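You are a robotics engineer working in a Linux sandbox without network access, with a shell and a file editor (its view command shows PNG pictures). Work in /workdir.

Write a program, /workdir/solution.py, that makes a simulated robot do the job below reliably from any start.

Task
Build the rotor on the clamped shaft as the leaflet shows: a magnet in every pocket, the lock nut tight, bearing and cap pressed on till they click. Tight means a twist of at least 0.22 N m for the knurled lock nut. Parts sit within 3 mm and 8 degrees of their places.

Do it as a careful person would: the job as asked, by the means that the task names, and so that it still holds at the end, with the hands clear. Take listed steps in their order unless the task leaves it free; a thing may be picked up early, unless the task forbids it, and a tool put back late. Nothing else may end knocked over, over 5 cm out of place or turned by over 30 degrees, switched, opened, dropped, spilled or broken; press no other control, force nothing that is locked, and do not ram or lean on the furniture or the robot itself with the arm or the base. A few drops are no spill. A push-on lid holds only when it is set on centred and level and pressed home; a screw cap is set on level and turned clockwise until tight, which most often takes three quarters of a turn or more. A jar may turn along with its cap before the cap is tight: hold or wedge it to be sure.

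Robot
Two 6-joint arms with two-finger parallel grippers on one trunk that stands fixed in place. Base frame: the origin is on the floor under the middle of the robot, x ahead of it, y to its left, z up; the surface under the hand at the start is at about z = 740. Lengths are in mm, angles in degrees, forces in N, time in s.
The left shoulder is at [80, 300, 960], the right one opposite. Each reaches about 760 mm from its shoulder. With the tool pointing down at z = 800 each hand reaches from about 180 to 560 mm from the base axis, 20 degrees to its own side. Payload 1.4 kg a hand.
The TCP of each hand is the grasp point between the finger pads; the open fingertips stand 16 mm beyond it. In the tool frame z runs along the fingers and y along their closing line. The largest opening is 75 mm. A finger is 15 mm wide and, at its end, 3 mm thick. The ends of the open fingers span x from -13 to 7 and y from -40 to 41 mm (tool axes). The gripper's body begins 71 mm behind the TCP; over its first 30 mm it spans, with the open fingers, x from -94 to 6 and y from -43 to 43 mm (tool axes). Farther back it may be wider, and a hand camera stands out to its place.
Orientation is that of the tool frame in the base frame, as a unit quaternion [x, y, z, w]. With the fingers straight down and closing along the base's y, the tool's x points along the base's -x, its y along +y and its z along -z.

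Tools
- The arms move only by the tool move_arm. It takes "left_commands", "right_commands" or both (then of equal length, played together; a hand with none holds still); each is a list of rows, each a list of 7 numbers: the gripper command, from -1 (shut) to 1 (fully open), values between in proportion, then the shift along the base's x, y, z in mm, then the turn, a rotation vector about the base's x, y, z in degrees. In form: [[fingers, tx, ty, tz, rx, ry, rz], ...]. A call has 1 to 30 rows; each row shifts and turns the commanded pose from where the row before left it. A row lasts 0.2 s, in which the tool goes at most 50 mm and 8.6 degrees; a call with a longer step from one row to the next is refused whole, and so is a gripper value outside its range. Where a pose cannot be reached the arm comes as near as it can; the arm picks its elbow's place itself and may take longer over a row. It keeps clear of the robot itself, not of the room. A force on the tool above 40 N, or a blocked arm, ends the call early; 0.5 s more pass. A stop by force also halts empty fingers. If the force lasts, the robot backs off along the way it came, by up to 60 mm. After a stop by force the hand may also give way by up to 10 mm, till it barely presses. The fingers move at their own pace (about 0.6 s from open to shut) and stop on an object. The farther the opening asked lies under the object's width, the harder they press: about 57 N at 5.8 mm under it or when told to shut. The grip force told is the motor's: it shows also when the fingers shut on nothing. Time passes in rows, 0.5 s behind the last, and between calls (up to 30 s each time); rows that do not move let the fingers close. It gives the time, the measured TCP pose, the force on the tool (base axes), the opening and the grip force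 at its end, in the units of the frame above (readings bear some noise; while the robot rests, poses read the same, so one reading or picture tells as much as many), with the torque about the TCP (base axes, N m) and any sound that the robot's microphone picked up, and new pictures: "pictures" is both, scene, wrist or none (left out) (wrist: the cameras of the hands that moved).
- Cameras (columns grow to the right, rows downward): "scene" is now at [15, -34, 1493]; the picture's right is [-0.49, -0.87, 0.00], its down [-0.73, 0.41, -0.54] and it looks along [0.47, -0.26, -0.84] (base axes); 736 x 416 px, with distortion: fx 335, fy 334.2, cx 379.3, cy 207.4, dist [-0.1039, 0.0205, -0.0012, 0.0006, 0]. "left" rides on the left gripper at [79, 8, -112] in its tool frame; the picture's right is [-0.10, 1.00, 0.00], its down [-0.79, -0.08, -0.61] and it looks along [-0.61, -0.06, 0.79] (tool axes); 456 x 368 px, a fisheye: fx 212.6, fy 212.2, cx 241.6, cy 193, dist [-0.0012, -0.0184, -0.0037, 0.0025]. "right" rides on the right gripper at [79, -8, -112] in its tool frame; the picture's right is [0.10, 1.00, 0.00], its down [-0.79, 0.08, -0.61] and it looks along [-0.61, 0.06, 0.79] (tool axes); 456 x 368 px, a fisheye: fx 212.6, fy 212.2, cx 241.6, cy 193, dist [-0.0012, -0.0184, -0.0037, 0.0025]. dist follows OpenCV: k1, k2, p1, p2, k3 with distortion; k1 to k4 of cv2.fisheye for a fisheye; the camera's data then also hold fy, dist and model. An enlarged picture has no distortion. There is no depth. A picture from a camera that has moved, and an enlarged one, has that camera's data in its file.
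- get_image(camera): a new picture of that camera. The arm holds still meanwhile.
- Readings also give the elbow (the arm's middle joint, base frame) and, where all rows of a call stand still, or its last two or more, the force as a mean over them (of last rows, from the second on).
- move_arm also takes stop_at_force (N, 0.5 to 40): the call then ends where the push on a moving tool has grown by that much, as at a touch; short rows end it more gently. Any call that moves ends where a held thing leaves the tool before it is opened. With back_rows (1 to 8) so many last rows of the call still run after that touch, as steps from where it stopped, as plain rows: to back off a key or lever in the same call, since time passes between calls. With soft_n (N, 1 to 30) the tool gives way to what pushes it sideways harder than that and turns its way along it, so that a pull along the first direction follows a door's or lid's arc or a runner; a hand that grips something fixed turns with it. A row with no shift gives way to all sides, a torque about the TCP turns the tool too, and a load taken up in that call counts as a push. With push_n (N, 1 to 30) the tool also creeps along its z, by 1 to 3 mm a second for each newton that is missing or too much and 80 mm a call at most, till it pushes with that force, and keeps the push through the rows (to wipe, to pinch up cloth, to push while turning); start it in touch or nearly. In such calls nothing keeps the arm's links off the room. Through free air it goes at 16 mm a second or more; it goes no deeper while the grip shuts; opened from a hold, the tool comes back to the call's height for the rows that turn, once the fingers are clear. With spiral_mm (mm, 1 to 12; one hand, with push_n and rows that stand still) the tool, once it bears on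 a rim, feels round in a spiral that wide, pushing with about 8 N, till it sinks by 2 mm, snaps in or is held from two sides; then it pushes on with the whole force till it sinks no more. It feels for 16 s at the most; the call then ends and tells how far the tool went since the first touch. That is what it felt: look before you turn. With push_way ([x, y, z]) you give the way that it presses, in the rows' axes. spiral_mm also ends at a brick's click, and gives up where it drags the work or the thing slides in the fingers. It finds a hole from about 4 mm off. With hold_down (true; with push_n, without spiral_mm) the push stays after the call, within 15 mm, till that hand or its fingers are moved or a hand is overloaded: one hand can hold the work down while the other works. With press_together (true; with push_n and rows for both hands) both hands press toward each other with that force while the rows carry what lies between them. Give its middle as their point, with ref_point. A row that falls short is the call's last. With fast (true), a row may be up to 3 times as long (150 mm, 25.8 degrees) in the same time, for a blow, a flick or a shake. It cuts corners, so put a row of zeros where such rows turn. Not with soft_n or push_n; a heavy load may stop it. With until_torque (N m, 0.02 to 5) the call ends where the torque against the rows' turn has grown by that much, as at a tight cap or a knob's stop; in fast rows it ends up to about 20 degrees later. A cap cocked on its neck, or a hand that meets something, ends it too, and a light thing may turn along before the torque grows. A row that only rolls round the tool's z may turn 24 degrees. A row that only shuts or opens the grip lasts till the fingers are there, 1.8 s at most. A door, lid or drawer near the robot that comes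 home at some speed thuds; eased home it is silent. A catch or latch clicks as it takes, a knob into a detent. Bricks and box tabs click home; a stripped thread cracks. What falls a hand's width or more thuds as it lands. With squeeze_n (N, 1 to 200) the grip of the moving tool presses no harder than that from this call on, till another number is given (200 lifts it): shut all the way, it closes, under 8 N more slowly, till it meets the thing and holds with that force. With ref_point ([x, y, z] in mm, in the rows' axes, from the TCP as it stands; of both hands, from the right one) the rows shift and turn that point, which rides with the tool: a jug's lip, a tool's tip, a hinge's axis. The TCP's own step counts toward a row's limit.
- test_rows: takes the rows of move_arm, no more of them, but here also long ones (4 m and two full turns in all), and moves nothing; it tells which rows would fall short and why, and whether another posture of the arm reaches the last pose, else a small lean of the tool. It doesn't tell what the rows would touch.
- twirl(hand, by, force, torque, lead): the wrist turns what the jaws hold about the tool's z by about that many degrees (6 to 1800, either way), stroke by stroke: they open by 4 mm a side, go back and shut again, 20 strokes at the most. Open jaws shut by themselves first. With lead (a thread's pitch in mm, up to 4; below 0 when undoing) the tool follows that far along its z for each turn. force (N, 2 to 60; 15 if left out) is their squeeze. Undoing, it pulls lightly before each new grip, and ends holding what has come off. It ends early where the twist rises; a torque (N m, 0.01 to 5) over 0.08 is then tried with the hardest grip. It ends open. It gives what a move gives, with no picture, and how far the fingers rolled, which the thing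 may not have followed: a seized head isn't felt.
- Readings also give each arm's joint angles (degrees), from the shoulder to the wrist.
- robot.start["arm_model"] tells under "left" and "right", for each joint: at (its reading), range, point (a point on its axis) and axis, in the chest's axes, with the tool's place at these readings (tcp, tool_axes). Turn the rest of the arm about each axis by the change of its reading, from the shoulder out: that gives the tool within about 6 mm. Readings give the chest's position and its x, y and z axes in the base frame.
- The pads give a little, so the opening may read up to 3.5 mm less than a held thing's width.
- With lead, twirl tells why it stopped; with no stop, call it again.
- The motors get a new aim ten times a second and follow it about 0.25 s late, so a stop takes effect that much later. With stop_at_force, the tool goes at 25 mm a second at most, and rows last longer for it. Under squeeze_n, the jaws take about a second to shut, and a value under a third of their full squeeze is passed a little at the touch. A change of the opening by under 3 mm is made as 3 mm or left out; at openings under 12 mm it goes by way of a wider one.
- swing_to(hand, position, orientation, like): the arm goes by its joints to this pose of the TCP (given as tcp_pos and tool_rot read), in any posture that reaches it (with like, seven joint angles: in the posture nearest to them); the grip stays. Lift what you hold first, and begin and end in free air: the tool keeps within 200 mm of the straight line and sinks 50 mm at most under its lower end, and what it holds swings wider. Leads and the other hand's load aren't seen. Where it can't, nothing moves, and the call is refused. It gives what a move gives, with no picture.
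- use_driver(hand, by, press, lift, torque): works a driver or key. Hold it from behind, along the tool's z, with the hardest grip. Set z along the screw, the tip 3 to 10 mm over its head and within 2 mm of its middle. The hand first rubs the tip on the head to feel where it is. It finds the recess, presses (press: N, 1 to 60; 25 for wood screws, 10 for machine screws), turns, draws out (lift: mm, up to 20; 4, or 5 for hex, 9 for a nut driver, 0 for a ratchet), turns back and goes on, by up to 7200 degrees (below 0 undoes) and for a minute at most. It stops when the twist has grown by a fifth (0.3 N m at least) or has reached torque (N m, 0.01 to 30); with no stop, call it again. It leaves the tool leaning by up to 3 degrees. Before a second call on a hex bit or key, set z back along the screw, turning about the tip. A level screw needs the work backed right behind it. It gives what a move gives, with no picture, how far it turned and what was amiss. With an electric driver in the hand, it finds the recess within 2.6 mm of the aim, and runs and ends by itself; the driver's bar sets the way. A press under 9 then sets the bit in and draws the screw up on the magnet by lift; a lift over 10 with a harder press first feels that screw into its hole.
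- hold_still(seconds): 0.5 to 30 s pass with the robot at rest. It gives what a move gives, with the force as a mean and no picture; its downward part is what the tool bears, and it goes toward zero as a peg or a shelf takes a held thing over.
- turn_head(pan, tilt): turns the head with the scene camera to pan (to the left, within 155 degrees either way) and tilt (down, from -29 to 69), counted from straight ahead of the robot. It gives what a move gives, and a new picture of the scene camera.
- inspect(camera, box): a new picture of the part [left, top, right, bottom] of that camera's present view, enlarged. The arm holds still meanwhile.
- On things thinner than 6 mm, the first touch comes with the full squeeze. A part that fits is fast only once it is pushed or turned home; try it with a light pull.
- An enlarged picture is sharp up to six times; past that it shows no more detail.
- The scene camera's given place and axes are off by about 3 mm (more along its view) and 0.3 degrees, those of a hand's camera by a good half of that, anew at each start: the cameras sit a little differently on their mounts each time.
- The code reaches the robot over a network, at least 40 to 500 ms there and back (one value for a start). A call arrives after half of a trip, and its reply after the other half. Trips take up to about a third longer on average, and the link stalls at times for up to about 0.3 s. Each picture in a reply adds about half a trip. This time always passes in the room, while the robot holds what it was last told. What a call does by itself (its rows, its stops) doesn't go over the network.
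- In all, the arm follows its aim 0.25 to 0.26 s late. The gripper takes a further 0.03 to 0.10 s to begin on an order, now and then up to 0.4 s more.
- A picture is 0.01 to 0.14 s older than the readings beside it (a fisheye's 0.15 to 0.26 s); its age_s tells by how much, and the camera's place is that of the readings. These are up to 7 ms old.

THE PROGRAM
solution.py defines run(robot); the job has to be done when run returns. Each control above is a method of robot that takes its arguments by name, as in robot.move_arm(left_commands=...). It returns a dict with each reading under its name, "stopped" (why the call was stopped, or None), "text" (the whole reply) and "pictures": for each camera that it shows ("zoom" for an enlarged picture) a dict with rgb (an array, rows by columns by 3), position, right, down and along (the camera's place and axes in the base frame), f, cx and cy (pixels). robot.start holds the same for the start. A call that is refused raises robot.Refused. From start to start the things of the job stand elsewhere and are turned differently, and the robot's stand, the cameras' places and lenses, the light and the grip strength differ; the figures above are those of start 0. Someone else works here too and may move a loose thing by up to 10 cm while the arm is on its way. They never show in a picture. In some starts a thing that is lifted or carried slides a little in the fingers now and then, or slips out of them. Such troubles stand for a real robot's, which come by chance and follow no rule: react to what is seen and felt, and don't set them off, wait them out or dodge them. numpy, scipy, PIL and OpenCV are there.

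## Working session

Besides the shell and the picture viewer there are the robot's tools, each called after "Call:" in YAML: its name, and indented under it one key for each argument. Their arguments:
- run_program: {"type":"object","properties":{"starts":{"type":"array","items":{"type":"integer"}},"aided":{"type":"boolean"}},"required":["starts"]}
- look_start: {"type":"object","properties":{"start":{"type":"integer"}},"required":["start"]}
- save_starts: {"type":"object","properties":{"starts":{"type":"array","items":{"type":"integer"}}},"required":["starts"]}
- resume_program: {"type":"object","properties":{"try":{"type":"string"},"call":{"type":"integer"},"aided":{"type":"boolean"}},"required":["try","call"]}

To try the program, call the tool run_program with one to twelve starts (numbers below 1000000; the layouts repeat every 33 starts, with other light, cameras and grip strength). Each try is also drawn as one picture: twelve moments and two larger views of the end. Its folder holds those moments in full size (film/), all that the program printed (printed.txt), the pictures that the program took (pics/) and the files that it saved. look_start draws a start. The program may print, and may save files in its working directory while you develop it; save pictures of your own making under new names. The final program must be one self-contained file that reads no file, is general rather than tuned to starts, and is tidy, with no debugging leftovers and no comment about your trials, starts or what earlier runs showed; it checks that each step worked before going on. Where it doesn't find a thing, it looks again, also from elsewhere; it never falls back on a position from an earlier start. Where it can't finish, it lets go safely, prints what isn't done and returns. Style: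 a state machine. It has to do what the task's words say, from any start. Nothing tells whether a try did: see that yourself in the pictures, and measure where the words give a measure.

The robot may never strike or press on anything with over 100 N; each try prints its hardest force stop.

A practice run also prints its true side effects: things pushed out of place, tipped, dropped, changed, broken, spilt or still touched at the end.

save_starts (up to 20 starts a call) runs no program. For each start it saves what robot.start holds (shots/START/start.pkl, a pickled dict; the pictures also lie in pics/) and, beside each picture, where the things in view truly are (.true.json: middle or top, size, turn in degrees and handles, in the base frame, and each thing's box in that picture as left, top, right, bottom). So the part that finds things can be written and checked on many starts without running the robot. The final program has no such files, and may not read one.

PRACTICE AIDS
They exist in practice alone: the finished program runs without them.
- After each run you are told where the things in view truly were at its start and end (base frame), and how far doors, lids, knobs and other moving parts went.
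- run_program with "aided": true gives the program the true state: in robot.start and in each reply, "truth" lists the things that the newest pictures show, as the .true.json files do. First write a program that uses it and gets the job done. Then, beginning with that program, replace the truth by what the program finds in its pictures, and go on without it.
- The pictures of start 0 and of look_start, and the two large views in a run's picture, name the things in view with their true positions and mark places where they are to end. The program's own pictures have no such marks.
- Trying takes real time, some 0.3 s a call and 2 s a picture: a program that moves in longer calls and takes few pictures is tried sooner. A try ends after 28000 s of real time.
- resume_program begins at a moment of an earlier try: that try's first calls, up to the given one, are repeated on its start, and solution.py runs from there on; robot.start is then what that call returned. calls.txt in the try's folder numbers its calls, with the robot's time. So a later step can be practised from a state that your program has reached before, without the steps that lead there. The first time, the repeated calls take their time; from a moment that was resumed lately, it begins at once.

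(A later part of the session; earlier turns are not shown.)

```bash
cd /workdir; cat src/p7_job.py
```

```text
# ------------------------------------------------------------------- the job

TIGHT = 0.6
PATIENCE = 9
NUT_LEANS = (25, 15, 35, 5, 45)
# Where a magnet's leading corner is set down in the pocket; then where that corner is aimed, how far the magnet is
# still tipped, and the force on it.
LANDING = np.array([0.3, 5.5, 0.0])
PUSHES = [(1.5, 6.5, 1, (0.5, 0.5, -2.5)), (2.5, 9, 1, (1.5, 1, -3)), (2.5, 9, 1, (2, 2.5, -3)),
          (2.5, 9, 0.5, (1, 2.5, -3)), (2.5, 9, 0, (0, 1.5, -3.5)), (2.5, 9, 0, (0, 0, -4)),
          (2.5, 9, 0, (-2, -2, -3)), (2.5, 9, 0, (2, -2, -3)), (2.5, 9, 0, (-2, 2.5, -3)), (2.5, 9, 0, (0, 0, -4))]


class Job:
    """A state machine: each state is a method that returns the next state, or None at the end."""

    def __init__(self, robot):
        self.robot = robot
        self.arms = [Arm(robot, 1), Arm(robot, -1)]
        self.head = Head(robot)
        self.todo = leaflet_order()
        self.bench = self.tray = self.arm = self.move = self.held = self.base = self.top = None
        self.resume = self.lost_at = self.trouble = None
        self.leads, self.maybes, self.doubted = [], [], []
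        self.ready = self.arranged = self.looked_behind = False
        self.strokes = self.setbacks = 0

    def step(self, state):
        """Runs a state. After a setback the robot recovers, unless too many have come in a row."""
        try:
            return state()
        except (Setback, self.robot.Refused) as trouble:
            note("SETBACK", trouble)
            self.setbacks, self.trouble = self.setbacks + 1, str(trouble)
            if state == self.give_up:
                return None
            return self.recover if self.setbacks <= PATIENCE else self.give_up

    @property
    def kind(self):
        return self.move.thing.kind

    @property
    def plate(self):
        return self.bench.plate

    # ---- moving between places

    def come_over(self, arm, tool):
        """Brings the hand to a pose by way of the free air over it."""
        if self.arm is not arm:
            self.clear_view()
        self.arm = arm
        column = arm.column(tool)[::-1]
        arm.move(*arm.route(arm.pose(), column[0]), *column, tool, speed=200.0, rest=1)

    def withdraw(self):
        self.arm.move(*[pose for pose in self.arm.column(self.arm.pose()) if pose is not None], speed=120.0)

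    def rise(self, height):
        """Brings the fingertips up to a height over the bench, in steps that the hand must be seen to follow."""
        arm = self.arm
        for step in (12, 25, 100):
            step = min(step, TABLE + height - apply(arm.pose(), [0, 0, 16])[2])
            if step > 2:
                before = arm.pose()[2, 3]
                arm.lift(step, speed=max(30.0, 1.5 * step))
                if arm.pose()[2, 3] < before + step - 12:
                    arm.relax()
                    raise Setback("the %s hand is caught" % arm.name)

    def clear_view(self):
        if self.arm is not None:
            self.arm.sag[:] = 0
            self.arm.travel(self.arm.parking())
        self.arm = None

    def part_pose(self):
        """Where the held part is."""
        return self.arm.pose() @ self.held

    def tool_for(self, pose):
        return pose @ inv(self.held)

    def holding(self):
        return self.held is not None and self.arm.holds(self.kind.width(inv(self.held)))

    # ---- states: finding things

    def start(self):
        """Finds the shaft and the parts, and lets each arm learn its errors from the shaft's plate."""
        for arm in self.arms:
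            arm.swing(arm.parking())
        self.head.aim()
        for pan in (-8, 8, 0):
            self.head.survey()
            plate = self.head.find_plate()
            note("plate", plate.share)
            if plate.share > 0.45:
                break
            self.head.aim(pan)
        else:
            raise Setback("the shaft is not to be seen")
        self.bench = Bench(self.head, plate.pose)
        self.first_stock()
        fit_arms = []
        for arm in self.arms:
            self.arm = arm
            fit_arms += [arm] * arm.calibrate(self.plate)
            self.clear_view()
        if not fit_arms:
            raise Setback("the hand cameras do not see the shaft's plate")
        self.arms, self.ready = fit_arms, True
        return self.hunt

    def lacking(self):
        """The kinds of which fewer parts are known than are still needed."""
        kinds = [place.kind for place in self.todo]
        known = [thing.kind for thing in self.bench.things]
        return [kind for kind in dict.fromkeys(kinds) if known.count(kind) < kinds.count(kind)]

    def vacant(self, point, room):
        return all(np.linalg.norm(thing.middle - point) > room for thing in self.bench.things)

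    def forget(self, thing):
        """Strikes a thing off the stock. Whatever shows in its place later has to be examined."""
        self.bench.things.remove(thing)
        self.doubted.append(thing.middle)

    def first_stock(self):
        bench = self.bench
        for kind in (CORE, DISC, BEARING, CAP, NUT):
            for score, pose in self.head.scan(kind, 5):
                apart = np.hypot(*(pos(pose) - pos(self.plate))[:2])
                if kind in self.lacking() and apart > 45 and self.vacant(pos(pose), 32):
                    match = find_part(self.head.close_up(pos(pose), kind.radius + 25), kind, pose, 6, rise=0.5)
                    note("stock", kind.name, score, match.share, match.pose)
                    if match.share + score > 1.0:
                        bench.things.append(Thing(kind, match.pose))
        bench.pegs = [[*thing.middle[:2], 14, TABLE + 22] for thing in bench.things if thing.kind is DISC]
        self.count_magnets()

    def count_magnets(self):
        self.tray = self.head.find_tray(self.tray)
        self.bench.set_tray(self.tray)
        for thing in [Thing(MAGNET, pose) for pose in self.head.find_magnets(self.tray)]:
            if self.vacant(thing.middle, 20) and all(np.linalg.norm(thing.middle - at) > 20 for at in self.doubted):
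                self.bench.things.append(thing)
        note("magnets", sum(thing.kind is MAGNET for thing in self.bench.things), self.tray)

    def take_stock(self):
        """Looks the bench over again, and forgets the things that are not where they were."""
        self.head.survey()
        note("overview", shot=self.head.view)
        bench, eye = self.bench, pos(self.head.view.pose)
        bench.things = [thing for thing in bench.things if (thing.kind is not MAGNET or thing.examined) and (
            not bench.unhidden(eye, thing.kind.corners(thing.pose), bench.stack)
            or self.head.still_sees(thing.kind, thing.pose))]
        if any(place.kind is MAGNET for place in self.todo):
            self.count_magnets()
        return self.hunt

    def hunt(self):
        """Lists where lost parts may be: wherever the head sees something like them, and on the rotor."""
        self.leads, self.maybes, self.looked_behind = [], [], False
        for kind in self.lacking():
            points = patches(self.head.view, kind, self.bench.hulls(), self.head.beyond)
            if kind is not MAGNET:
                likely = [kind.middle(pose) for score, pose in self.head.scan(kind, 4) if score > 0.4]
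                likely = [point for point in likely if self.vacant(point, 25)]
                points = likely + [point for point in points if all(np.linalg.norm(point - at) > 25 for at in likely)]
            self.leads += [(kind, [point], 16) for point in points]
        if self.lost_at is not None and self.kind in self.lacking():
            first = np.hypot(*(self.lost_at - pos(self.plate))[:2]) < 45
            self.leads = self.rotor_leads() + self.leads if first else self.leads + self.rotor_leads()
        note("leads", [(kind.name, points[0].round().tolist()) for kind, points, _ in self.leads])
        return self.follow_lead

    def rotor_leads(self):
        if self.kind is not MAGNET:
            heights = np.arange(self.todo[0].stack, TIP + 4, 12) + self.kind.height / 2
            return [(self.kind, [apply(self.plate, [0, 0, height]) for height in heights], 10)]
        points = [apply(self.plate @ rot_z(way), [19, 0, self.bench.stack + 7]) for way in range(0, 360, 72)]
        return [(MAGNET, [point], 15) for point in sorted(points, key=lambda at: np.linalg.norm(at - self.lost_at))]

    def follow_lead(self):
        """Looks at the next likely place from two sides with a hand camera."""
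        self.leads = [lead for lead in self.leads if lead[0] in self.lacking()]
        if not self.leads:
            return self.look_behind if self.lacking() and not self.looked_behind else self.end_hunt
        kind, points, reach = self.leads.pop(0)
        reach += 2 * min(self.setbacks, 5)
        shots = self.look_from_two_sides(points, kind.radius + reach + 8)
        matches = [match for point in points if shots for match in find_fallen(shots, kind, point, reach)]
        matches = [match for match in matches if self.may_lie(kind, match.pose)]
        match = max(matches, key=lambda match: match.share, default=Match(None, 0.0))
        for shot in shots: note("lead%d" % shots.index(shot), kind.name, match.share, match.pose, shot=shot, match=match if matches else None, edges=fallen_edges(kind, shot.eye(match.pose)) if matches else None)
        if match.share < 0.45:
            return self.follow_lead
        pose = kind.squared(match.pose, 6 if kind is MAGNET else 3)
        thing = Thing(kind, turned_to_mark(shots[-1], pose) if kind is CORE else pose, examined=True)
        merit = match.share - 0.05 * sum(np.linalg.norm(thing.middle - at) < 10 for at in self.doubted)
        if merit > 0.66:
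            return self.admit(thing)
        self.maybes.append((merit, thing))
        return self.follow_lead

    def look_from_two_sides(self, points, radius, distances=(100, 140, 180)):
        lookouts, shots = self.bench.lookouts(self.arms, np.mean(points, 0), distances, 7 * self.setbacks % 20), []
        for view in lookouts[1] if lookouts else ():
            self.come_over(lookouts[0], view)
            shots.append(self.arm.look([point + radius * way for point in points for way in (*np.eye(3), *-np.eye(3))]))
            self.withdraw()
        return shots

    def may_lie(self, kind, pose):
        """Whether a part in this pose would be neither a known thing nor sunk in the bench or the rotor."""
        middle, top = kind.middle(pose), self.bench.stack if kind is MAGNET else self.todo[0].stack
        x, y, _ = apply(inv(self.plate), middle)
        floor = top if np.hypot(x, y) < 24 else 9 * (abs(x) < 45 and abs(y) < 55)
        return (middle[2] > TABLE + floor - 2 and kind.corners(pose)[:, 2].min() > TABLE + min(floor, 9) - 9
                and self.vacant(middle, max(6.0, kind.height / 3)))

    def admit(self, thing):
        """Takes a part that was found into the stock, unless it has dropped into its place by itself."""
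        place, off = self.todo[0], pos(inv(self.plate) @ thing.pose)
        if thing.kind is place.kind and thing.kind in (DISC, CORE) and np.hypot(*off[:2]) < 5:
            if place.stack > SHOULDER - 8 and off[2] < SHOULDER + 5:
                self.base = self.plate
                return self.centre_disc
            if abs(off[2] - place.stack) < 4:
                self.complete(place)
                return self.follow_lead
        self.bench.things.append(thing)
        return self.follow_lead

    def look_behind(self):
        """Looks with a hand camera at what the rotor hides from the head."""
        self.looked_behind = True
        away = unit((pos(self.plate) - pos(self.head.view.pose)) * [1, 1, 0])
        point = [*(pos(self.plate) + 55 * away)[:2], TABLE + 8]
        for shot in self.look_from_two_sides([np.array(point)], 75, (180, 210)):
            note("behind", shot=shot)
            for kind in self.lacking():
                for patch in patches(shot, kind, self.bench.hulls()):
                    if np.linalg.norm(patch - point) < 85 and all(
                            lead[0] is not kind or np.linalg.norm(lead[1][0] - patch) > 15 for lead in self.leads):
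                        self.leads.append((kind, [patch], 16))
        return self.follow_lead

    def end_hunt(self):
        """Settles for the best of the doubtful finds, the more readily the more setbacks there have been.

        A magnet that was lost right over its pocket and lies nowhere else has dropped into the pocket.
        """
        self.maybes.sort(key=lambda maybe: maybe[0])
        while self.maybes:
            merit, thing = self.maybes.pop()
            if merit > 0.54 - 0.03 * self.setbacks and thing.kind in self.lacking() and self.vacant(thing.middle, 6):
                return self.admit(thing)
        if self.lost_at is not None and MAGNET in self.lacking() and self.move.at_pocket:
            off = self.lost_at - pos(self.bench.seat_of(self.move.place))
            if np.hypot(*off[:2]) < 12 and off[2] < 35:
                self.complete(self.move.place)
        self.lost_at = None
        return self.choose

    # ---- states: setbacks

    def recover(self):
        """Frees the hand. It goes on with a part that it still holds; else the bench is looked over again."""
        arm = self.arm
        if arm is not None:
            if self.held is not None and not self.holding():
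                self.lost_at, self.held = self.kind.middle(self.part_pose()), None
            arm.relax()
            if self.holding() and self.move.tries < 6:
                self.move.tries += 1
                self.rise(TIP + 30)
                return self.carry
            if arm.jaws == 0 and arm.width > 1:
                self.let_go(min(arm.width + 8, 75))
            self.rise(TIP + 12)
            self.withdraw()
        if self.resume is not None:
            return self.resume
        self.clear_view()
        return self.take_stock if self.ready else self.start

    def give_up(self):
        """Sets down what the hand holds and takes the hand out of the way."""
        if self.arm is not None:
            self.arm.relax()
            if self.holding():
                self.rise(TIP + 30)
                self.set_down(self.move.thing.pose)
            self.let_go(min(self.arm.width + 8, 75))
            self.rise(TIP + 12)
            self.withdraw()
        return self.finish

    # ---- states: choosing and picking

    def planner(self, kind):
        return Planner(self.bench, self.arms, kind)

    def due(self):
        """The places that may be filled next."""
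        return [place for place in self.todo if (place.kind, place.stack) == (self.todo[0].kind, self.todo[0].stack)]

    def choose(self):
        """Picks the next move. Parts that need a stop on the bench get it early, while the rotor is still low."""
        if not self.todo:
            return self.finish
        moves = [Rescue(self.bench, self.arms, thing).move() for thing in self.bench.things if thing.fallen]
< truncated lines 316-479 >
...h.share, inv(self.plate) @ match.pose, shot=shot, edges=edges, match=match)
        self.base = upright(pos(match.pose), yaw_of(match.pose)) if match.share > 0.35 else self.plate

    def sight_seated(self, place, sigma, reach=4.0):
        """Fits the part that should be in this place. Gives the match and the place's pose."""
        kind, seat = place.kind, raised(self.base, place.stack)
        shot = self.arm.look_at(apply(seat, [0, 0, kind.height]), kind.radius + 8)
        edges = kind.edges(shot.eye(seat))
        _, pose = search(shot, edges, seat, reach * shot.scale(pos(seat)), 2.0)[0]
        match = refit(shot, kind, pose, sigma, seat, edges)
        note("seated", kind.name, match.share, inv(seat) @ match.pose, shot=shot, edges=edges, match=match)
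        return match, seat

    def line_up(self):
        """Hovers the held part over the shaft, and finds the axis at the rotor's top."""
        self.base = self.plate
        self.come_over(self.arm, self.tool_at(TIP + 14))
        self.arm.steer(self.tool_at(TIP + 12))
        self.measure_held()
        self.sight_plate()
        if self.top is not None:
            match, seat = self.sight_seated(self.top, [2, 2, 0.05, 0.05, 0.05, 1])
            if match.share > 0.3:
                self.base = shift(*(pos(match.pose) - pos(seat))[:2]) @ self.base

    def work_past(self, step):
        """Lowers the held part past a step of the shaft. Where it rests on the step, it is rubbed to and fro."""
        arm = self.arm
        arm.move(self.tool_at(step - 5), speed=15.0)
        way = heading(pos(self.base) - pos(self.part_pose()))
        note("touch", step, inv(self.base) @ self.part_pose(), arm.force)
        for stroke in range(8):
            along = rot_z(way + 205 * stroke)[:3, 0]
            for reach in (6, 9, 12, 15):
                if self.height() < step - 2.5:
                    return
                arm.move(self.tool_at(step - 4.5, reach * along[:2], reach * (-1) ** stroke / 2), speed=20.0)
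                note("rub", stroke, reach, inv(self.base) @ self.part_pose(), arm.force)
                if (pos(self.part_pose()) - pos(self.base)) @ along > 2.5:
                    break
        raise Setback("the %s does not go onto the shaft" % self.kind.name)

    def slide_on(self):
        """Lowers a disc or a core over the shaft, as far as the hand can follow it."""
        arm, kind, seat = self.arm, self.kind, self.move.place.stack
        self.line_up()
        arm.descend(self.tool_at(0), (TIP + 6, 130, 118, 110))
        note("over", inv(self.base) @ self.part_pose())
        if seat > SHOULDER - 8:
            arm.move(self.tool_at(seat - 2), speed=15.0)
            self.resume = self.centre_disc
            self.let_go(kind.opening)
            return self.centre_disc
        self.work_past(SHOULDER)
        lowest = TIP - 74 / -self.tool_at(0)[2, 2] - kind.grip - 7.5
        arm.move(self.tool_at(SHOULDER - 10), self.tool_at(lowest - 3 if lowest > seat + 3 else seat - 8), speed=25.0)
        note("low", inv(self.base) @ self.part_pose())
        self.resume = self.check_seat
        self.let_go(kind.opening)
        return self.check_seat

    def sweep(self, arm, kind, height, leans):
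        """The widest run of facings, falling, in which the arm can hold a part on the shaft: a function and the run."""
        best = None
        for lean in leans:
            def tool(facing, sink=0.0, lean=lean):
                return upright(pos(self.base) + (height - sink) * UP) @ grip_pose(kind, facing, lean)

            facings = arm.radial(pos(self.base)) + np.arange(90, -91, -5)
            free = "".join("-+"[min(arm.margin(raised(tool(facing), h)) for h in (0, 25)) > 3] for facing in facings)
            run = max(free.split("-"), key=len)
            spare = max(0, len(run) - 25) // 2
            run = facings[free.index(run) + spare:][:min(len(run), 25)]
            if best is None or len(run) > len(best[1]):
                best = tool, run
        if len(best[1]) < 5:
            raise Setback("the hand cannot turn about the shaft")
        return best

    def centre_disc(self):
        """Closes the jaws round the top disc and the core under it, which draws the disc off the shaft's shoulder."""
        arm, facing, self.resume = self.arm, yaw_of(self.arm.pose()) + 180, self.check_seat
        self.rise(SHOULDER + 25)
        tool, facings = self.sweep(arm, DISC, self.move.place.stack - 3.5, (15, 25, 35, 45))
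        tool = tool(max(facings[1:-1], key=lambda other: abs(np.sin(np.radians(other - facing)))))
        arm.set_jaws(72)
        self.come_over(arm, raised(tool, HOVER))
        arm.descend(tool, (22, 8, 0))
        arm.set_jaws(0)
        note("squeeze", arm.width)
        self.let_go(72)
        return self.check_seat

    def check_seat(self):
        """Looks whether the part has come to lie in its place."""
        place = self.move.place
        self.rise(np.clip(self.arm.pose()[2, 3] - TABLE + 14, 122, TIP + 40))
        self.sight_plate()
        match, seat = self.sight_seated(place, [0.5, 0.5, 4, 1, 1, 2], 7.0)
        if place.kind in (DISC, CORE) and (match.share < 0.45 or abs(match.pose[2, 3] - seat[2, 3]) > 3.2):
            self.resume, self.lost_at = None, pos(seat)
            raise Setback("the %s does not lie in its place" % place.kind.name)
        return self.place_done

    def sight_pocket(self):
        """The pose of the pocket that is being filled as the working arm sees it, and how much of its rim shows."""
        place = self.move.place
        guess = self.plate @ shift(z=place.stack - CORE.height)
        shot = self.arm.look_at(apply(guess, [0, 0, CORE.height]), 36)
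        edges = core_edges(None)
        _, pose = search(shot, edges, guess, 7 * shot.scale(pos(guess)), 2.0)[0]
        match = max((fit(shot, edges, pose @ rot_z(turn), [3, 3, 1.5, 0.5, 0.5, 3], (8, 5, 3, 2, 2), guess)
                     for turn in (0, -5, 5)), key=lambda match: match.share)
        note("core", match.share, inv(guess) @ match.pose, shot=shot, edges=edges, match=match)
        pocket = match.pose @ rot_z(60 * place.pocket) @ shift(POCKET_RADIUS, 0, CORE.height)
        if match.share < 0.4:
            return self.bench.seat_of(place), 0.0
        return pocket, np.split(match.hits, 6)[place.pocket].mean()

    def insert_magnet(self):
        arm, place = self.arm, self.move.place
        self.move.at_pocket = True
        over = self.tool_for(raised(self.bench.seat_of(place), 18))
        entries = [entry for cost, entry in self.bench.entries(arm, place, inv(self.held)) if np.isfinite(cost)]
        self.come_over(arm, raised(over, 4))
        for entry in (entries * 2)[:2]:
            arm.steer(over)
            self.measure_held()
            pocket, _ = self.sight_pocket()
            if self.feel_into(pocket, entry):
                self.release_magnet(pocket)
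                return self.check_pocket
            arm.move(self.tool_for(raised(pocket, 4)), self.tool_for(raised(pocket, 15)), speed=30.0)
        raise Setback("the magnet does not go into its pocket")

    def release_magnet(self, pocket):
        """Opens the jaws a little. A finger on the shaft's side is tipped away from it, so that it cannot jam."""
        arm, width = self.arm, MAGNET.width(inv(self.held))
        arm.move(self.tool_for(raised(pocket, -9)), speed=20.0)
        note("in", inv(pocket) @ self.part_pose())
        tipped = turned(arm.pose(), apply(arm.pose(), [0, 0, 12]), 7 * pocket[:3, 1] * (width < 9))
        arm.sag[:], arm.jaws, self.held, self.resume = 0, width + 8, None, self.check_pocket
        arm.move(arm.pose(), tipped, speed=35.0)
        note("open", arm.width, arm.force, arm.reply[arm.name + "_wrist_torque"])
        self.rise(TIP + 12)

    def feel_into(self, pocket, entry):
        """Dips a corner of the magnet into the pocket, draws it into the pocket's corner and rights the magnet."""
        def corner():
            return apply(inv(pocket) @ self.part_pose(), entry.corner) * entry.mirror

        arm, landing = self.arm, self.tool_for(pocket @ entry.pose(LANDING))
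        arm.move(raised(landing, 28), speed=80.0)
        arm.descend(landing, (12, 7, 3))
        note("over", corner(), self.move.place.pocket, arm.name, MAGNET.width(inv(self.held)), tilt_of(self.held @ rot_x(180)), entry.mirror[1])
        arm.move(self.tool_for(pocket @ entry.pose(LANDING - 2.5 * UP)), speed=15.0)
        note("push", corner())
        for x, y, tipped, force in PUSHES:
            arm.press(self.tool_for(pocket @ entry.pose((x, y, min(corner()[2], -1)), tipped)),
                      apply(self.held, entry.corner * tipped), pocket[:3, :3] @ (entry.mirror * force))
            note("push", corner(), arm.force @ pocket[:3, :3])
            if tipped == 0 and corner()[2] < -6.5:
                return True
            if np.abs(corner()[:2] - [2.5, 9]).max() > 7:
                break
        return False

    def check_pocket(self):
        """Looks from where the shaft does not hide the pocket. A magnet that stands out hides the pocket's rim."""
        arm, place = self.arm, self.move.place
        seat = self.bench.seat_of(place)
        rim = apply(seat, [[-2.8, y, 1] for y in (-9, 0, 9)])
        for turn in (0, 30, -30, 55, -55, 80, -80):
            view = arm.within_reach(seat @ rot_z(turn) @ inv(seat) @ arm.pose())
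            if view is not None and self.bench.unhidden(pos(view @ arm.mount), rim, place.stack):
                arm.move(view, rest=1)
                break
        pocket, shown = self.sight_pocket()
        note("rim", turn, shown)
        self.move.checks += 1
        if shown < 0.7 and self.move.checks < 3:
            return self.tap_magnet
        if shown < 0.4:
            self.resume, self.lost_at = None, pos(seat)
            raise Setback("the magnet is not home in its pocket")
        return self.place_done

    def tap_magnet(self):
        """Pushes a magnet that has stuck in its pocket down with the shut fingertips."""
        arm, grip = self.arm, self.move.seated_grip
        arm.set_jaws(0)
        arm.travel(raised(self.bench.seat_of(self.move.place) @ grip, TIP - self.move.place.stack))
        tool = raised(self.sight_pocket()[0] @ grip, -MAGNET.grip)
        arm.descend(tool, (40, 30, 22))
        arm.move(raised(tool, -5), speed=15.0)
        self.rise(TIP + 12)
        return self.check_pocket

    def complete(self, place):
        self.todo.remove(place)
        self.setbacks, self.resume, self.lost_at = 0, None, None
        if place.kind is not MAGNET:
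            self.top = place
        if place.kind in (DISC, CORE):
            self.bench.stack = place.stack + place.kind.height

    def place_done(self):
        self.complete(self.move.place)
        self.withdraw()
        return self.choose

    def start_nut(self):
        """Sets the nut on the start of the thread."""
        self.line_up()
        self.arm.descend(self.tool_at(0), (TIP + 6, 139, 135))
        self.work_past(SEAT)
        self.work_past(THREAD)
        self.arm.move(self.tool_at(THREAD - 13), speed=15.0)
        note("nut", inv(self.base) @ self.part_pose(), self.arm.force)
        self.strokes, self.resume = 0, self.regain_nut
        self.let_go(NUT.opening)
        return self.run_down

    def regain_nut(self):
        """Brings the open hand down round the nut on the thread again."""
        tool, facings = self.sweep(self.arm, NUT, self.move.place.stack, NUT_LEANS)
        self.arm.set_jaws(NUT.opening)
        self.come_over(self.arm, raised(tool(facings[0]), HOVER))
        self.arm.descend(tool(facings[0]), (25, 12))
        return self.run_down

    def grip_nut(self):
        """Grips the nut as far back as the hand can turn. Gives the stroke's poses and facings as sweep does."""
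        arm = self.arm
        tool, facings = self.sweep(arm, NUT, self.move.place.stack, NUT_LEANS)
        back = facings[facings > facings[0] - wrap(facings[0] - yaw_of(arm.pose()) - 180) % 360][::-1]
        arm.move(*[tool(facing, -5) for facing in back], tool(facings[0]), speed=100.0)
        arm.steer(tool(facings[0]))
        arm.steer(tool(facings[0]))
        arm.set_jaws(0)
        if not arm.holds(2 * NUT.radius):
            raise Setback("the grip on the nut missed")
        return tool, facings

    def run_down(self):
        """Turns the nut clockwise by one stroke."""
        self.strokes += 1
        if self.strokes > 70:
            raise Setback("the nut does not come tight")
        tool, facings = self.grip_nut()
        reply = self.arm.move(*[tool(facing, 2) for facing in facings[1:]], speed=70.0, until_torque=0.35)
        note("stroke", self.strokes, len(facings), self.arm.pose()[2, 3], reply["stopped"] is not None)
        self.let_go(NUT.opening)
        return self.tighten if reply["stopped"] else self.run_down

    def tighten(self):
        """Turns on in small steps till the twist is well over what is asked, friction and all."""
        arm, twists = self.arm, [0.0]
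        tool, facings = self.grip_nut()
        for facing in np.arange(facings[0], facings[-1], -3.0):
            twists.append(arm.move(tool(facing, 1), speed=30.0, rest=2)[arm.name + "_wrist_torque"][2])
            if np.mean(twists[-2:]) > TIGHT:
                break
        note("twists", np.array(twists))
        self.let_go(NUT.opening)
        if np.mean(twists[-2:]) <= TIGHT:
            return self.run_down
        self.resume = self.check_seat
        return self.check_seat

    def press_on(self):
        """Sets the bearing or the cap on its seat and presses harder and harder till it clicks."""
        arm, seat = self.arm, self.move.place.stack
        step = SEAT if self.kind is BEARING else TIP
        self.line_up()
        arm.descend(self.tool_at(0), (TIP + 8, step + 4, step + 2))
        self.work_past(step)
        clicked = False
        for force in range(4, 37, 4):
            clicked = "heard" in arm.press(self.tool_at(seat), pos(self.held), -force * UP, rest=1)
            note("press", force, inv(self.base) @ self.part_pose(), arm.force, arm.reply.get("heard"))
            if clicked or arm.force[2] > 32:
                break
        arm.move(self.tool_at(seat - 2), speed=60.0)
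        note("eased", inv(self.base) @ self.part_pose(), arm.force)
        if not clicked:
            raise Setback("the %s did not click" % self.kind.name)
        self.resume = self.check_seat
        self.let_go(self.kind.opening)
        return self.check_seat

    def finish(self):
        self.clear_view()


def run(robot):
    job = Job(robot)
    state = job.start
    while state is not None:
        state = job.step(state)
    if job.todo:
        print("Not done: %s (%s)" % (", ".join(place.kind.name for place in job.todo), job.trouble))
    else:
        print("The rotor is built.")


def note(*items, **things):
    pass
```

```bash
cd /workdir; sed -n 312,482p src/p7_job.py
```

```text
        """Picks the next move. Parts that need a stop on the bench get it early, while the rotor is still low."""
        if not self.todo:
            return self.finish
        moves = [Rescue(self.bench, self.arms, thing).move() for thing in self.bench.things if thing.fallen]
        moves = [move for move in moves if np.isfinite(move.cost)]
        if not moves and not self.arranged:
            moves = [move for kind in (CORE, NUT, BEARING, CAP, DISC)
                     for move in self.planner(kind).moves(self.todo) if move.relay and np.isfinite(move.cost)]
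            self.arranged = not moves
        moves = moves or [move for move in self.planner(self.todo[0].kind).moves(self.todo, self.due())
                          if np.isfinite(move.cost)]
        if not moves:
            for thing in [thing for thing in self.bench.things if thing.fallen]:
                self.forget(thing)
            raise Setback("no %s is to be seen and reached" % self.todo[0].kind.name)
        self.move = move = min(moves, key=lambda move: move.cost)
        note("plan", self.kind.name, move.cost, move.arm.name, move.grip, move.thing.pose, move.place and move.place.pocket, move.relay)
        return self.approach

    def sight_thing(self, thing, reach, rise, least):
        """Corrects a thing's pose by the hand camera. Under the least share of its edges, it is taken to be gone."""
        kind = thing.kind
        shot = self.arm.look_at(thing.middle, kind.radius + reach + 2)
        if thing.fallen:
            _, pose = slide_fallen(shot, kind, thing.pose, reach - 6)
            match = refit_fallen(shot, kind, pose, [1.5, 1.5, 1.5, 1, 1, 1])
            match.pose = shift(*kind.middle(match.pose) - thing.middle) @ thing.pose
        else:
            match = find_part(shot, kind, thing.pose, reach, rise)
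        note("see", kind.name, match.share, inv(thing.pose) @ match.pose, shot=shot, edges=(fallen_edges(kind, shot.eye(match.pose)) if thing.fallen else kind.edges(shot.eye(match.pose))), match=match)
        if match.share < least:
            self.forget(thing)
            raise Setback("the %s is not where it was" % kind.name)
        if match.share > (0.4 if thing.fallen else 0.55):
            thing.pose = match.pose

    def approach(self):
        """Brings the open hand over the thing, and looks whether it is still there."""
        arm, thing, grip, kind = self.move.arm, self.move.thing, self.move.grip, self.kind
        opening = kind.width(grip) + RESCUE_PLAY if thing.fallen else kind.opening
        if arm.jaws != opening:
            arm.set_jaws(opening)
        arm.sag[:] = 0
        self.bench.misses.append(thing.pose @ grip)
        self.come_over(arm, self.bench.viewpoint(arm, thing, grip))
        self.sight_thing(thing, 18 + 2 * self.setbacks, 3.0, 0.35 if thing.fallen else 0.55)
        return self.pick

    def pick(self):
        """Grips the thing and lifts it. For a fallen one the fingertips feel down to what it lies on."""
        arm, thing, grip, kind = self.move.arm, self.move.thing, self.move.grip, self.kind
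        if thing.fallen:
            self.withdraw()
            self.come_over(arm, raised(thing.pose @ grip, HOVER))
            arm.descend(thing.pose @ grip, (HOVER, 26, 16, 9, 5))
            arm.move(raised(thing.pose @ grip, -4), speed=15.0)
        else:
            if kind is MAGNET:
                arm.move(arm.within_reach(raised(thing.pose @ grip, 75)))
            arm.descend(thing.pose @ grip, (HOVER, 26, 14))
            self.sight_thing(thing, 5, 1.5, 0.25)
            arm.descend(thing.pose @ grip, (6, 0))
        held = inv(arm.pose()) @ thing.pose
        arm.set_jaws(0)
        note("grip", arm.width, shift(*pos(arm.pose()) - pos(thing.pose @ grip)), arm.force)
        self.forget(thing)
        if not arm.holds(kind.width(grip)):
            raise Setback("the grip on the %s missed" % kind.name)
        self.held = held
        arm.lift(30)
        self.withdraw()
        self.bench.misses.pop()
        return self.carry

    def carry(self):
        """Checks the grip that was really got, and settles where the part goes with it."""
        move, kind, bench = self.move, self.kind, self.bench
        if not self.holding():
            raise Setback("the %s is not in the hand" % kind.name)
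        if move.thing.fallen:
            return self.put_down
        self.measure_held()
        if not move.relay and move.tries < 4:
            options = [(bench.placing_cost(self.arm, place, rot_z(turn) @ inv(self.held))
                        + 4 * (place is not move.place), place, turn)
                       for place in self.due() for turn in range(0, 360, kind.symmetry)]
            cost, place, turn = min(options, key=lambda option: option[0])
            note("carry", cost, place.pocket, turn)
            if np.isfinite(cost):
                move.place, self.held = place, self.held @ rot_z(-turn)
                move.seated_grip = inv(self.held)
                return {MAGNET: self.insert_magnet, NUT: self.start_nut, BEARING: self.press_on,
                        CAP: self.press_on}.get(kind, self.slide_on)
        return self.put_down

    def measure_held(self):
        arm, kind = self.arm, self.kind
        shot = arm.look_at(apply(self.part_pose(), [0, 0, kind.height / 2]), kind.radius + 13)
        guess = shot.tool @ self.held
        edges = magnet_edges(shot.eye(guess), held=True) if kind is MAGNET else kind.edges(shot.eye(guess))
        _, shifted = search(shot, edges, guess, 7 * shot.scale(pos(guess)), 2.5)[0]
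        ray = unit(pos(guess) - pos(shot.pose))
        starts = [guess] + [shift(*farther * ray) @ shifted for farther in (-4, 0, 4)]
        matches = [refit(shot, kind, pose, [3, 3, 3, 2, 2, 2], guess, edges) for pose in starts]
        if kind is not MAGNET and max(match.share for match in matches) < 0.8:
            for angle in (-14, -7, 7, 14):
                tilted = turned(guess, kind.middle(guess), angle * shot.tool[:3, 1])
                _, pose = slide_fallen(shot, kind, tilted, 6)
                matches.append(refit(shot, kind, pose, [3, 3, 3, 3, 3, 2], tilted))
                matches[-1].share -= 0.1
        match = max(matches, key=lambda match: match.share - 0.015 * np.linalg.norm(pos(match.pose) - pos(guess)))
        note("held", match.share, inv(guess) @ match.pose, shot=shot, edges=edges, match=match)
        if not self.holding():
            raise Setback("the %s is not in the hand" % kind.name)
        if match.share > 0.6:
            self.held = inv(shot.tool) @ match.pose

    def let_go(self, opening):
        self.arm.relax()
        self.held = None
        self.arm.set_jaws(opening)

    def set_down(self, pose):
        """Sets the held part down and lifts the hand off it. Gives the part's pose."""
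        arm, tool = self.arm, self.tool_for(pose)
        self.come_over(arm, raised(tool, HOVER))
        arm.descend(tool, (24, 12, 5))
        arm.move(raised(tool, -5), speed=15.0)
        pose = self.part_pose()
        note("down", pose, self.kind.corners(pose)[:, 2].min())
        self.let_go(max(self.kind.opening, arm.width + RESCUE_PLAY))
        arm.lift(30)
        self.withdraw()
        return pose

    def put_down(self):
        """Sets the part on the bench, for the other hand or for another grip."""
        thing, kind, grip = self.move.thing, self.kind, inv(self.held)
        if thing.fallen:
            _, pose = Rescue(self.bench, self.arms, thing).rest_for(self.arm, grip)
        else:
            pose = self.planner(kind).stop_for(self.arm, grip, self.move.place)
        if pose is None:
            raise Setback("there is no room to put the %s down" % kind.name)
        thing.pose = kind.grounded(kind.squared(self.set_down(pose), 40))
        thing.relays, thing.examined = thing.relays + 1, True
        self.bench.things.append(thing)
        if thing.relays > 6:
            raise Setback("no grip takes the %s to its place" % kind.name)
        return self.choose

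    # ---- states: building

    def height(self):
        """The height of the held part's underside over the bench."""
        return self.part_pose()[2, 3] - self.base[2, 3]

    def tool_at(self, height, aside=(0.0, 0.0), turn=0.0):
        """The tool's pose that has the held part on the shaft's axis at this height."""
        return self.tool_for(shift(*aside, height) @ self.base @ rot_z(turn))

    def sight_plate(self):
        """Sets base, the plate's pose as the working arm sees it from where it is."""
        shot = self.arm.look_at(apply(self.plate, [0, 0, 10]), 85)
        edges = plate_edges(None)
        _, pose = search(shot, edges, self.plate, 6 * shot.scale(pos(self.plate)), 1.5)[0]
        match = fit(shot, edges, pose, [3, 3, 2, 0.3, 0.3, 1], (5, 4, 3, 2, 2), self.plate)
        note("plate", match.share, inv(self.plate) @ match.pose, shot=shot, edges=edges, match=match)
        self.base = upright(pos(match.pose), yaw_of(match.pose)) if match.share > 0.35 else self.plate

    def sight_seated(self, place, sigma, reach=4.0):
```

```bash
cd /workdir; cut -c1-170 runs/057_start10/notes.txt | sed -n '140,$p' | grep -v "push\|== " | head -90; ls runs/057_start10 runs/057_start10/sh | head -30
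```

```text
262 see magnet 1.00 [-0.9 0.2 0.7 y-0.2 t-0.0,-0.1]
265 grip 16.80 [0.1 0.5 -0.5 y0.0 t0.0,0.0] [0.4 0.2 0.7]
268 held 1.00 [-1.2 0.3 0.6 y0.4 t0.2,0.1]
268 carry 0.61 3 0
271 held 0.70 [-0.8 -0.0 1.5 y-0.4 t-0.8,0.1]
272 core 0.86 [-0.2 -0.5 0.7 y-0.1 t0.0,-0.0]
276 over [0.86 5.72 1.84] 3 left 18 0.55 1
283 in [-1.7 0.4 -13.4 y-0.0 t1.0,0.0]
284 open 25.80 [1.5 0.2 0.3] [0.02, 0.03, 0.01]
289 core 0.91 [0.1 -0.3 0.5 y1.1 t-0.0,0.0]
289 rim -30 1.00
290 plan magnet 4.88 left [0.9 0.0 31.5 y180.0 t-5.0,0.0] [248.1 373.4 746.0 y24.1 t-0.0,0.0] 1 False
293 see magnet 0.79 [-2.8 1.8 -0.4 y0.2 t0.0,0.1]
298 see magnet 0.95 [-0.5 -1.0 0.5 y-0.2 t-0.0,-0.2]
301 grip 16.80 [-1.0 -0.8 -1.2 y0.0 t0.0,0.0] [-0.2  0.  -0.5]
304 held 0.93 [-0.6 -0.6 0.8 y-0.1 t-0.1,0.0]
304 carry 1.00 1 0
307 held 0.93 [-0.0 0.0 0.1 y0.1 t0.2,0.1]
308 core 0.90 [1.0 -1.1 0.5 y1.2 t0.0,-0.1]
312 over [0.83 4.86 3.43] 1 left 18 5.26 -1
319 in [-1.1 -0.8 -13.4 y-0.2 t0.4,0.2]
320 open 25.80 [ 1.2 -0.4  0.9] [0.01, 0.03, -0.01]
325 core 0.90 [1.0 -1.4 0.1 y-1.2 t-0.1,0.0]
325 rim 30 1.00
326 plan magnet 9.01 left [3.4 0.0 32.2 y180.0 t-19.6,0.0] [210.5 456.8 746.0 y24.0 t-0.0,0.0] 4 False
329 see magnet 0.79 [-4.0 1.7 0.2 y0.2 t-0.0,-0.0]
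334 see magnet 0.62 [2.6 -0.6 0.4 y-0.4 t0.0,0.2]
337 grip 16.80 [1.0 -0.1 0.6 y0.0 t0.0,0.0] [ 0.1 -1.2  1.3]
340 held 1.00 [-3.1 0.2 1.5 y-0.3 t0.6,-0.5]
340 carry 0.55 4 0
343 held 1.00 [0.0 -0.1 -0.6 y-0.0 t0.2,-0.2]
344 core 0.97 [1.3 -1.2 0.6 y-1.4 t-0.1,-0.1]
348 over [0.81 5.45 3.25] 4 left 18 19.34 1
355 in [-1.0 1.6 -14.3 y0.1 t0.1,-0.7]
356 open 25.80 [1.8 1.4 0.4] [-0.03, 0.01, -0.02]
361 core 1.00 [-0.2 -2.9 0.3 y0.2 t-0.1,-0.0]
361 rim 0 1.00
362 SETBACK no magnet is to be seen and reached
374 overview
375 still core 1.00 [0.3 -0.0 -0.4 y-0.0 t-0.3,0.1]
376 still disc 0.83 [-1.2 -0.6 1.5 y0.0 t-0.2,0.3]
377 still bearing 0.77 [-0.1 0.1 0.4 y-0.0 t-1.0,-0.6]
378 still magnet 0.73 [1.4 -1.9 0.4 y-0.6 t2.1,1.3]
379 still magnet 0.75 [2.7 -1.6 -0.9 y0.6 t-2.4,-0.7]
380 still magnet 0.32 [0.1 6.5 0.4 y-0.2 t0.2,-0.5]
381 still cap 0.98 [2.3 -0.3 0.1 y0.0 t-0.1,0.5]
383 magnets 8 [239.1 397.1 740.0 y24.2 t-0.0,0.0]
383 leads [('magnet', [264.0, 487.0, 748.0]), ('magnet', [706.0, 184.0, 748.0]), ('magnet', [442.0, 261.0, 748.0]), ('magnet', [629.0, 238.0, 748.0])]
390 lead0 magnet 0.62 [263.2 469.2 755.8 y-154.6 t-24.6,46.5]
390 lead1 magnet 0.62 [263.2 469.2 755.8 y-154.6 t-24.6,46.5]
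397 lead0 magnet 0.32 [715.8 173.8 749.6 y-176.9 t-12.5,55.7]
397 lead1 magnet 0.32 [715.8 173.8 749.6 y-176.9 t-12.5,55.7]
404 lead0 magnet 0.35 [436.0 281.6 741.2 y104.6 t5.1,-8.3]
404 lead1 magnet 0.35 [436.0 281.6 741.2 y104.6 t5.1,-8.3]
410 lead0 magnet 0.28 [637.2 260.3 739.6 y-175.7 t-32.1,1.9]
410 lead1 magnet 0.28 [637.2 260.3 739.6 y-175.7 t-32.1,1.9]
416 behind
416 behind
422 lead0 magnet 0.00 None
422 lead1 magnet 0.00 None
428 lead0 magnet 0.38 [429.3 352.6 763.2 y106.3 t54.9,16.1]
428 lead1 magnet 0.38 [429.3 352.6 763.2 y106.3 t54.9,16.1]
434 lead0 magnet 0.23 [441.6 410.4 733.3 y-132.1 t-19.7,-26.1]
434 lead1 magnet 0.23 [441.6 410.4 733.3 y-132.1 t-19.7,-26.1]
440 lead0 magnet 0.00 None
440 lead1 magnet 0.00 None
446 lead0 magnet 0.25 [502.4 305.5 742.7 y135.7 t40.0,41.0]
446 lead1 magnet 0.25 [502.4 305.5 742.7 y135.7 t40.0,41.0]
446 plan magnet 6.34 left [0.0 11.5 26.7 y90.0 t0.0,-38.0] [263.2 469.2 755.8 y-154.6 t-24.6,46.5] None True
450 see magnet 0.45 [-0.3 -0.8 0.9 y-0.0 t-0.0,-0.0]
459 grip 3.80 [0.6 0.5 -2.3 y0.0 t0.0,0.0] [-0.2  1.7  2.4]
461 SETBACK the left arm was stopped: stopped in row 6 (left hand): the held thing left the tool; the commanded pose is now the measured one
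473 overview
474 still core 1.00 [0.2 -0.0 -0.3 y-0.0 t-0.3,0.1]
475 still disc 0.85 [-1.5 -0.8 1.9 y0.0 t-0.1,0.2]
476 still bearing 0.86 [0.0 0.2 0.1 y-0.0 t-0.8,-0.9]
477 still magnet 0.71 [2.5 -1.6 0.0 y-0.7 t1.5,1.1]
478 still magnet 0.70 [3.3 -1.8 -0.1 y0.7 t-2.9,-0.9]
479 still cap 0.98 [2.4 -0.3 -0.1 y0.0 t-0.2,0.3]
481 magnets 8 [239.8 397.6 740.0 y24.0 t-0.0,0.0]
481 leads [('magnet', [183.0, 663.0, 748.0]), ('magnet', [705.0, 186.0, 748.0]), ('magnet', [629.0, 238.0, 748.0]), ('magnet', [441.0, 262.0, 748.0]), ('magnet', [430.0, 
487 lead0 magnet 1.00 [180.1 664.4 748.0 y96.6 t-9.2,56.6]
487 lead1 magnet 1.00 [180.1 664.4 748.0 y96.6 t-9.2,56.6]
487 plan magnet 5.30 left [-13.1 0.0 -1.5 y0.0 t36.8,-0.0] [180.1 664.4 748.1 y96.6 t-9.2,56.6] None True
490 see magnet 0.98 [2.6 -1.0 -0.1 y-0.0 t-0.0,-0.0]
499 grip 16.80 [-0.4 3.0 0.7 y0.0 t0.0,0.0] [-1.  -1.1  2.5]
507 down [370.8 161.0 765.9 y59.9 t0.1,0.8] 739.82
511 plan magnet 4.02 left [-0.9 0.0 31.5 y180.0 t5.0,0.0] [277.9 440.5 748.4 y26.0 t-3.4,-7.7] 2 False
513 see magnet 0.87 [1.9 -1.5 -2.9 y-1.7 t0.6,4.4]
518 see magnet 0.77 [-2.1 -0.2 -1.2 y0.1 t-2.9,0.6]
runs/057_start10:
big0.npz
big1.npz
big10.npz
big11.npz
big12.npz
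big13.npz
big14.npz
big15.npz
big16.npz
big17.npz
big18.npz
big19.npz
big2.npz
big20.npz
big21.npz
big22.npz
big23.npz
big24.npz
big25.npz
big26.npz
big27.npz
big28.npz
big29.npz
big3.npz
big30.npz
big31.npz
big32.npz
big33.npz
big34.npz
```

```bash
cd /workdir; grep -n "SETBACK\| plan \|magnets " runs/057_start10/notes.txt | cut -c1-170 | sed -n '10,$p'; ls runs/057_start10 | grep -v big | head -20; ls runs/057_start10/film | head -20; ls runs/*.png | tail -3
```

```text
189:326 plan magnet 9.01 left [3.4 0.0 32.2 y180.0 t-19.6,0.0] [210.5 456.8 746.0 y24.0 t-0.0,0.0] 4 False
215:362 SETBACK no magnet is to be seen and reached
226:383 magnets 8 [239.1 397.1 740.0 y24.2 t-0.0,0.0]
265:446 plan magnet 6.34 left [0.0 11.5 26.7 y90.0 t0.0,-38.0] [263.2 469.2 755.8 y-154.6 t-24.6,46.5] None True
270:461 SETBACK the left arm was stopped: stopped in row 6 (left hand): the held thing left the tool; the commanded pose is now the measured one
280:481 magnets 8 [239.8 397.6 740.0 y24.0 t-0.0,0.0]
289:487 plan magnet 5.30 left [-13.1 0.0 -1.5 y0.0 t36.8,-0.0] [180.1 664.4 748.1 y96.6 t-9.2,56.6] None True
298:511 plan magnet 4.02 left [-0.9 0.0 31.5 y180.0 t5.0,0.0] [277.9 440.5 748.4 y26.0 t-3.4,-7.7] 2 False
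324:547 SETBACK no magnet is to be seen and reached
334:567 magnets 8 [239.7 397.7 740.0 y24.0 t-0.0,0.1]
340:567 SETBACK no magnet is to be seen and reached
350:584 magnets 8 [239.8 397.6 740.0 y24.0 t-0.0,0.1]
356:584 SETBACK no magnet is to be seen and reached
366:601 magnets 8 [239.8 397.6 740.0 y24.0 t-0.0,0.1]
372:601 SETBACK no magnet is to be seen and reached
382:618 magnets 8 [240.2 396.8 740.0 y24.0 t-0.0,0.1]
388:618 SETBACK no magnet is to be seen and reached
398:635 magnets 8 [239.8 397.5 740.0 y24.0 t-0.0,0.1]
404:635 SETBACK no magnet is to be seen and reached
414:652 magnets 8 [239.8 397.6 740.0 y24.0 t-0.0,0.1]
420:652 SETBACK no magnet is to be seen and reached
430:669 magnets 8 [239.8 397.6 740.0 y24.0 t-0.1,0.1]
436:669 SETBACK no magnet is to be seen and reached
446:686 magnets 8 [239.9 397.5 740.0 y24.0 t-0.1,0.1]
452:686 SETBACK no magnet is to be seen and reached
462:703 magnets 8 [239.9 397.5 739.9 y24.0 t-0.1,0.2]
468:703 SETBACK no magnet is to be seen and reached
calls.txt
film
film.png
log.pkl
log.txt
notes.txt
pics
printed.txt
sh
solution.py
st
00_0s.png
01_67s.png
02_91s.png
03_146s.png
04_214s.png
05_362s.png
06_483s.png
07_714s.png
08_995s.png
09_1314s.png
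10_1472s.png
11_1715s.pngls: cannot access 'runs/*.png': No such file or directory
```

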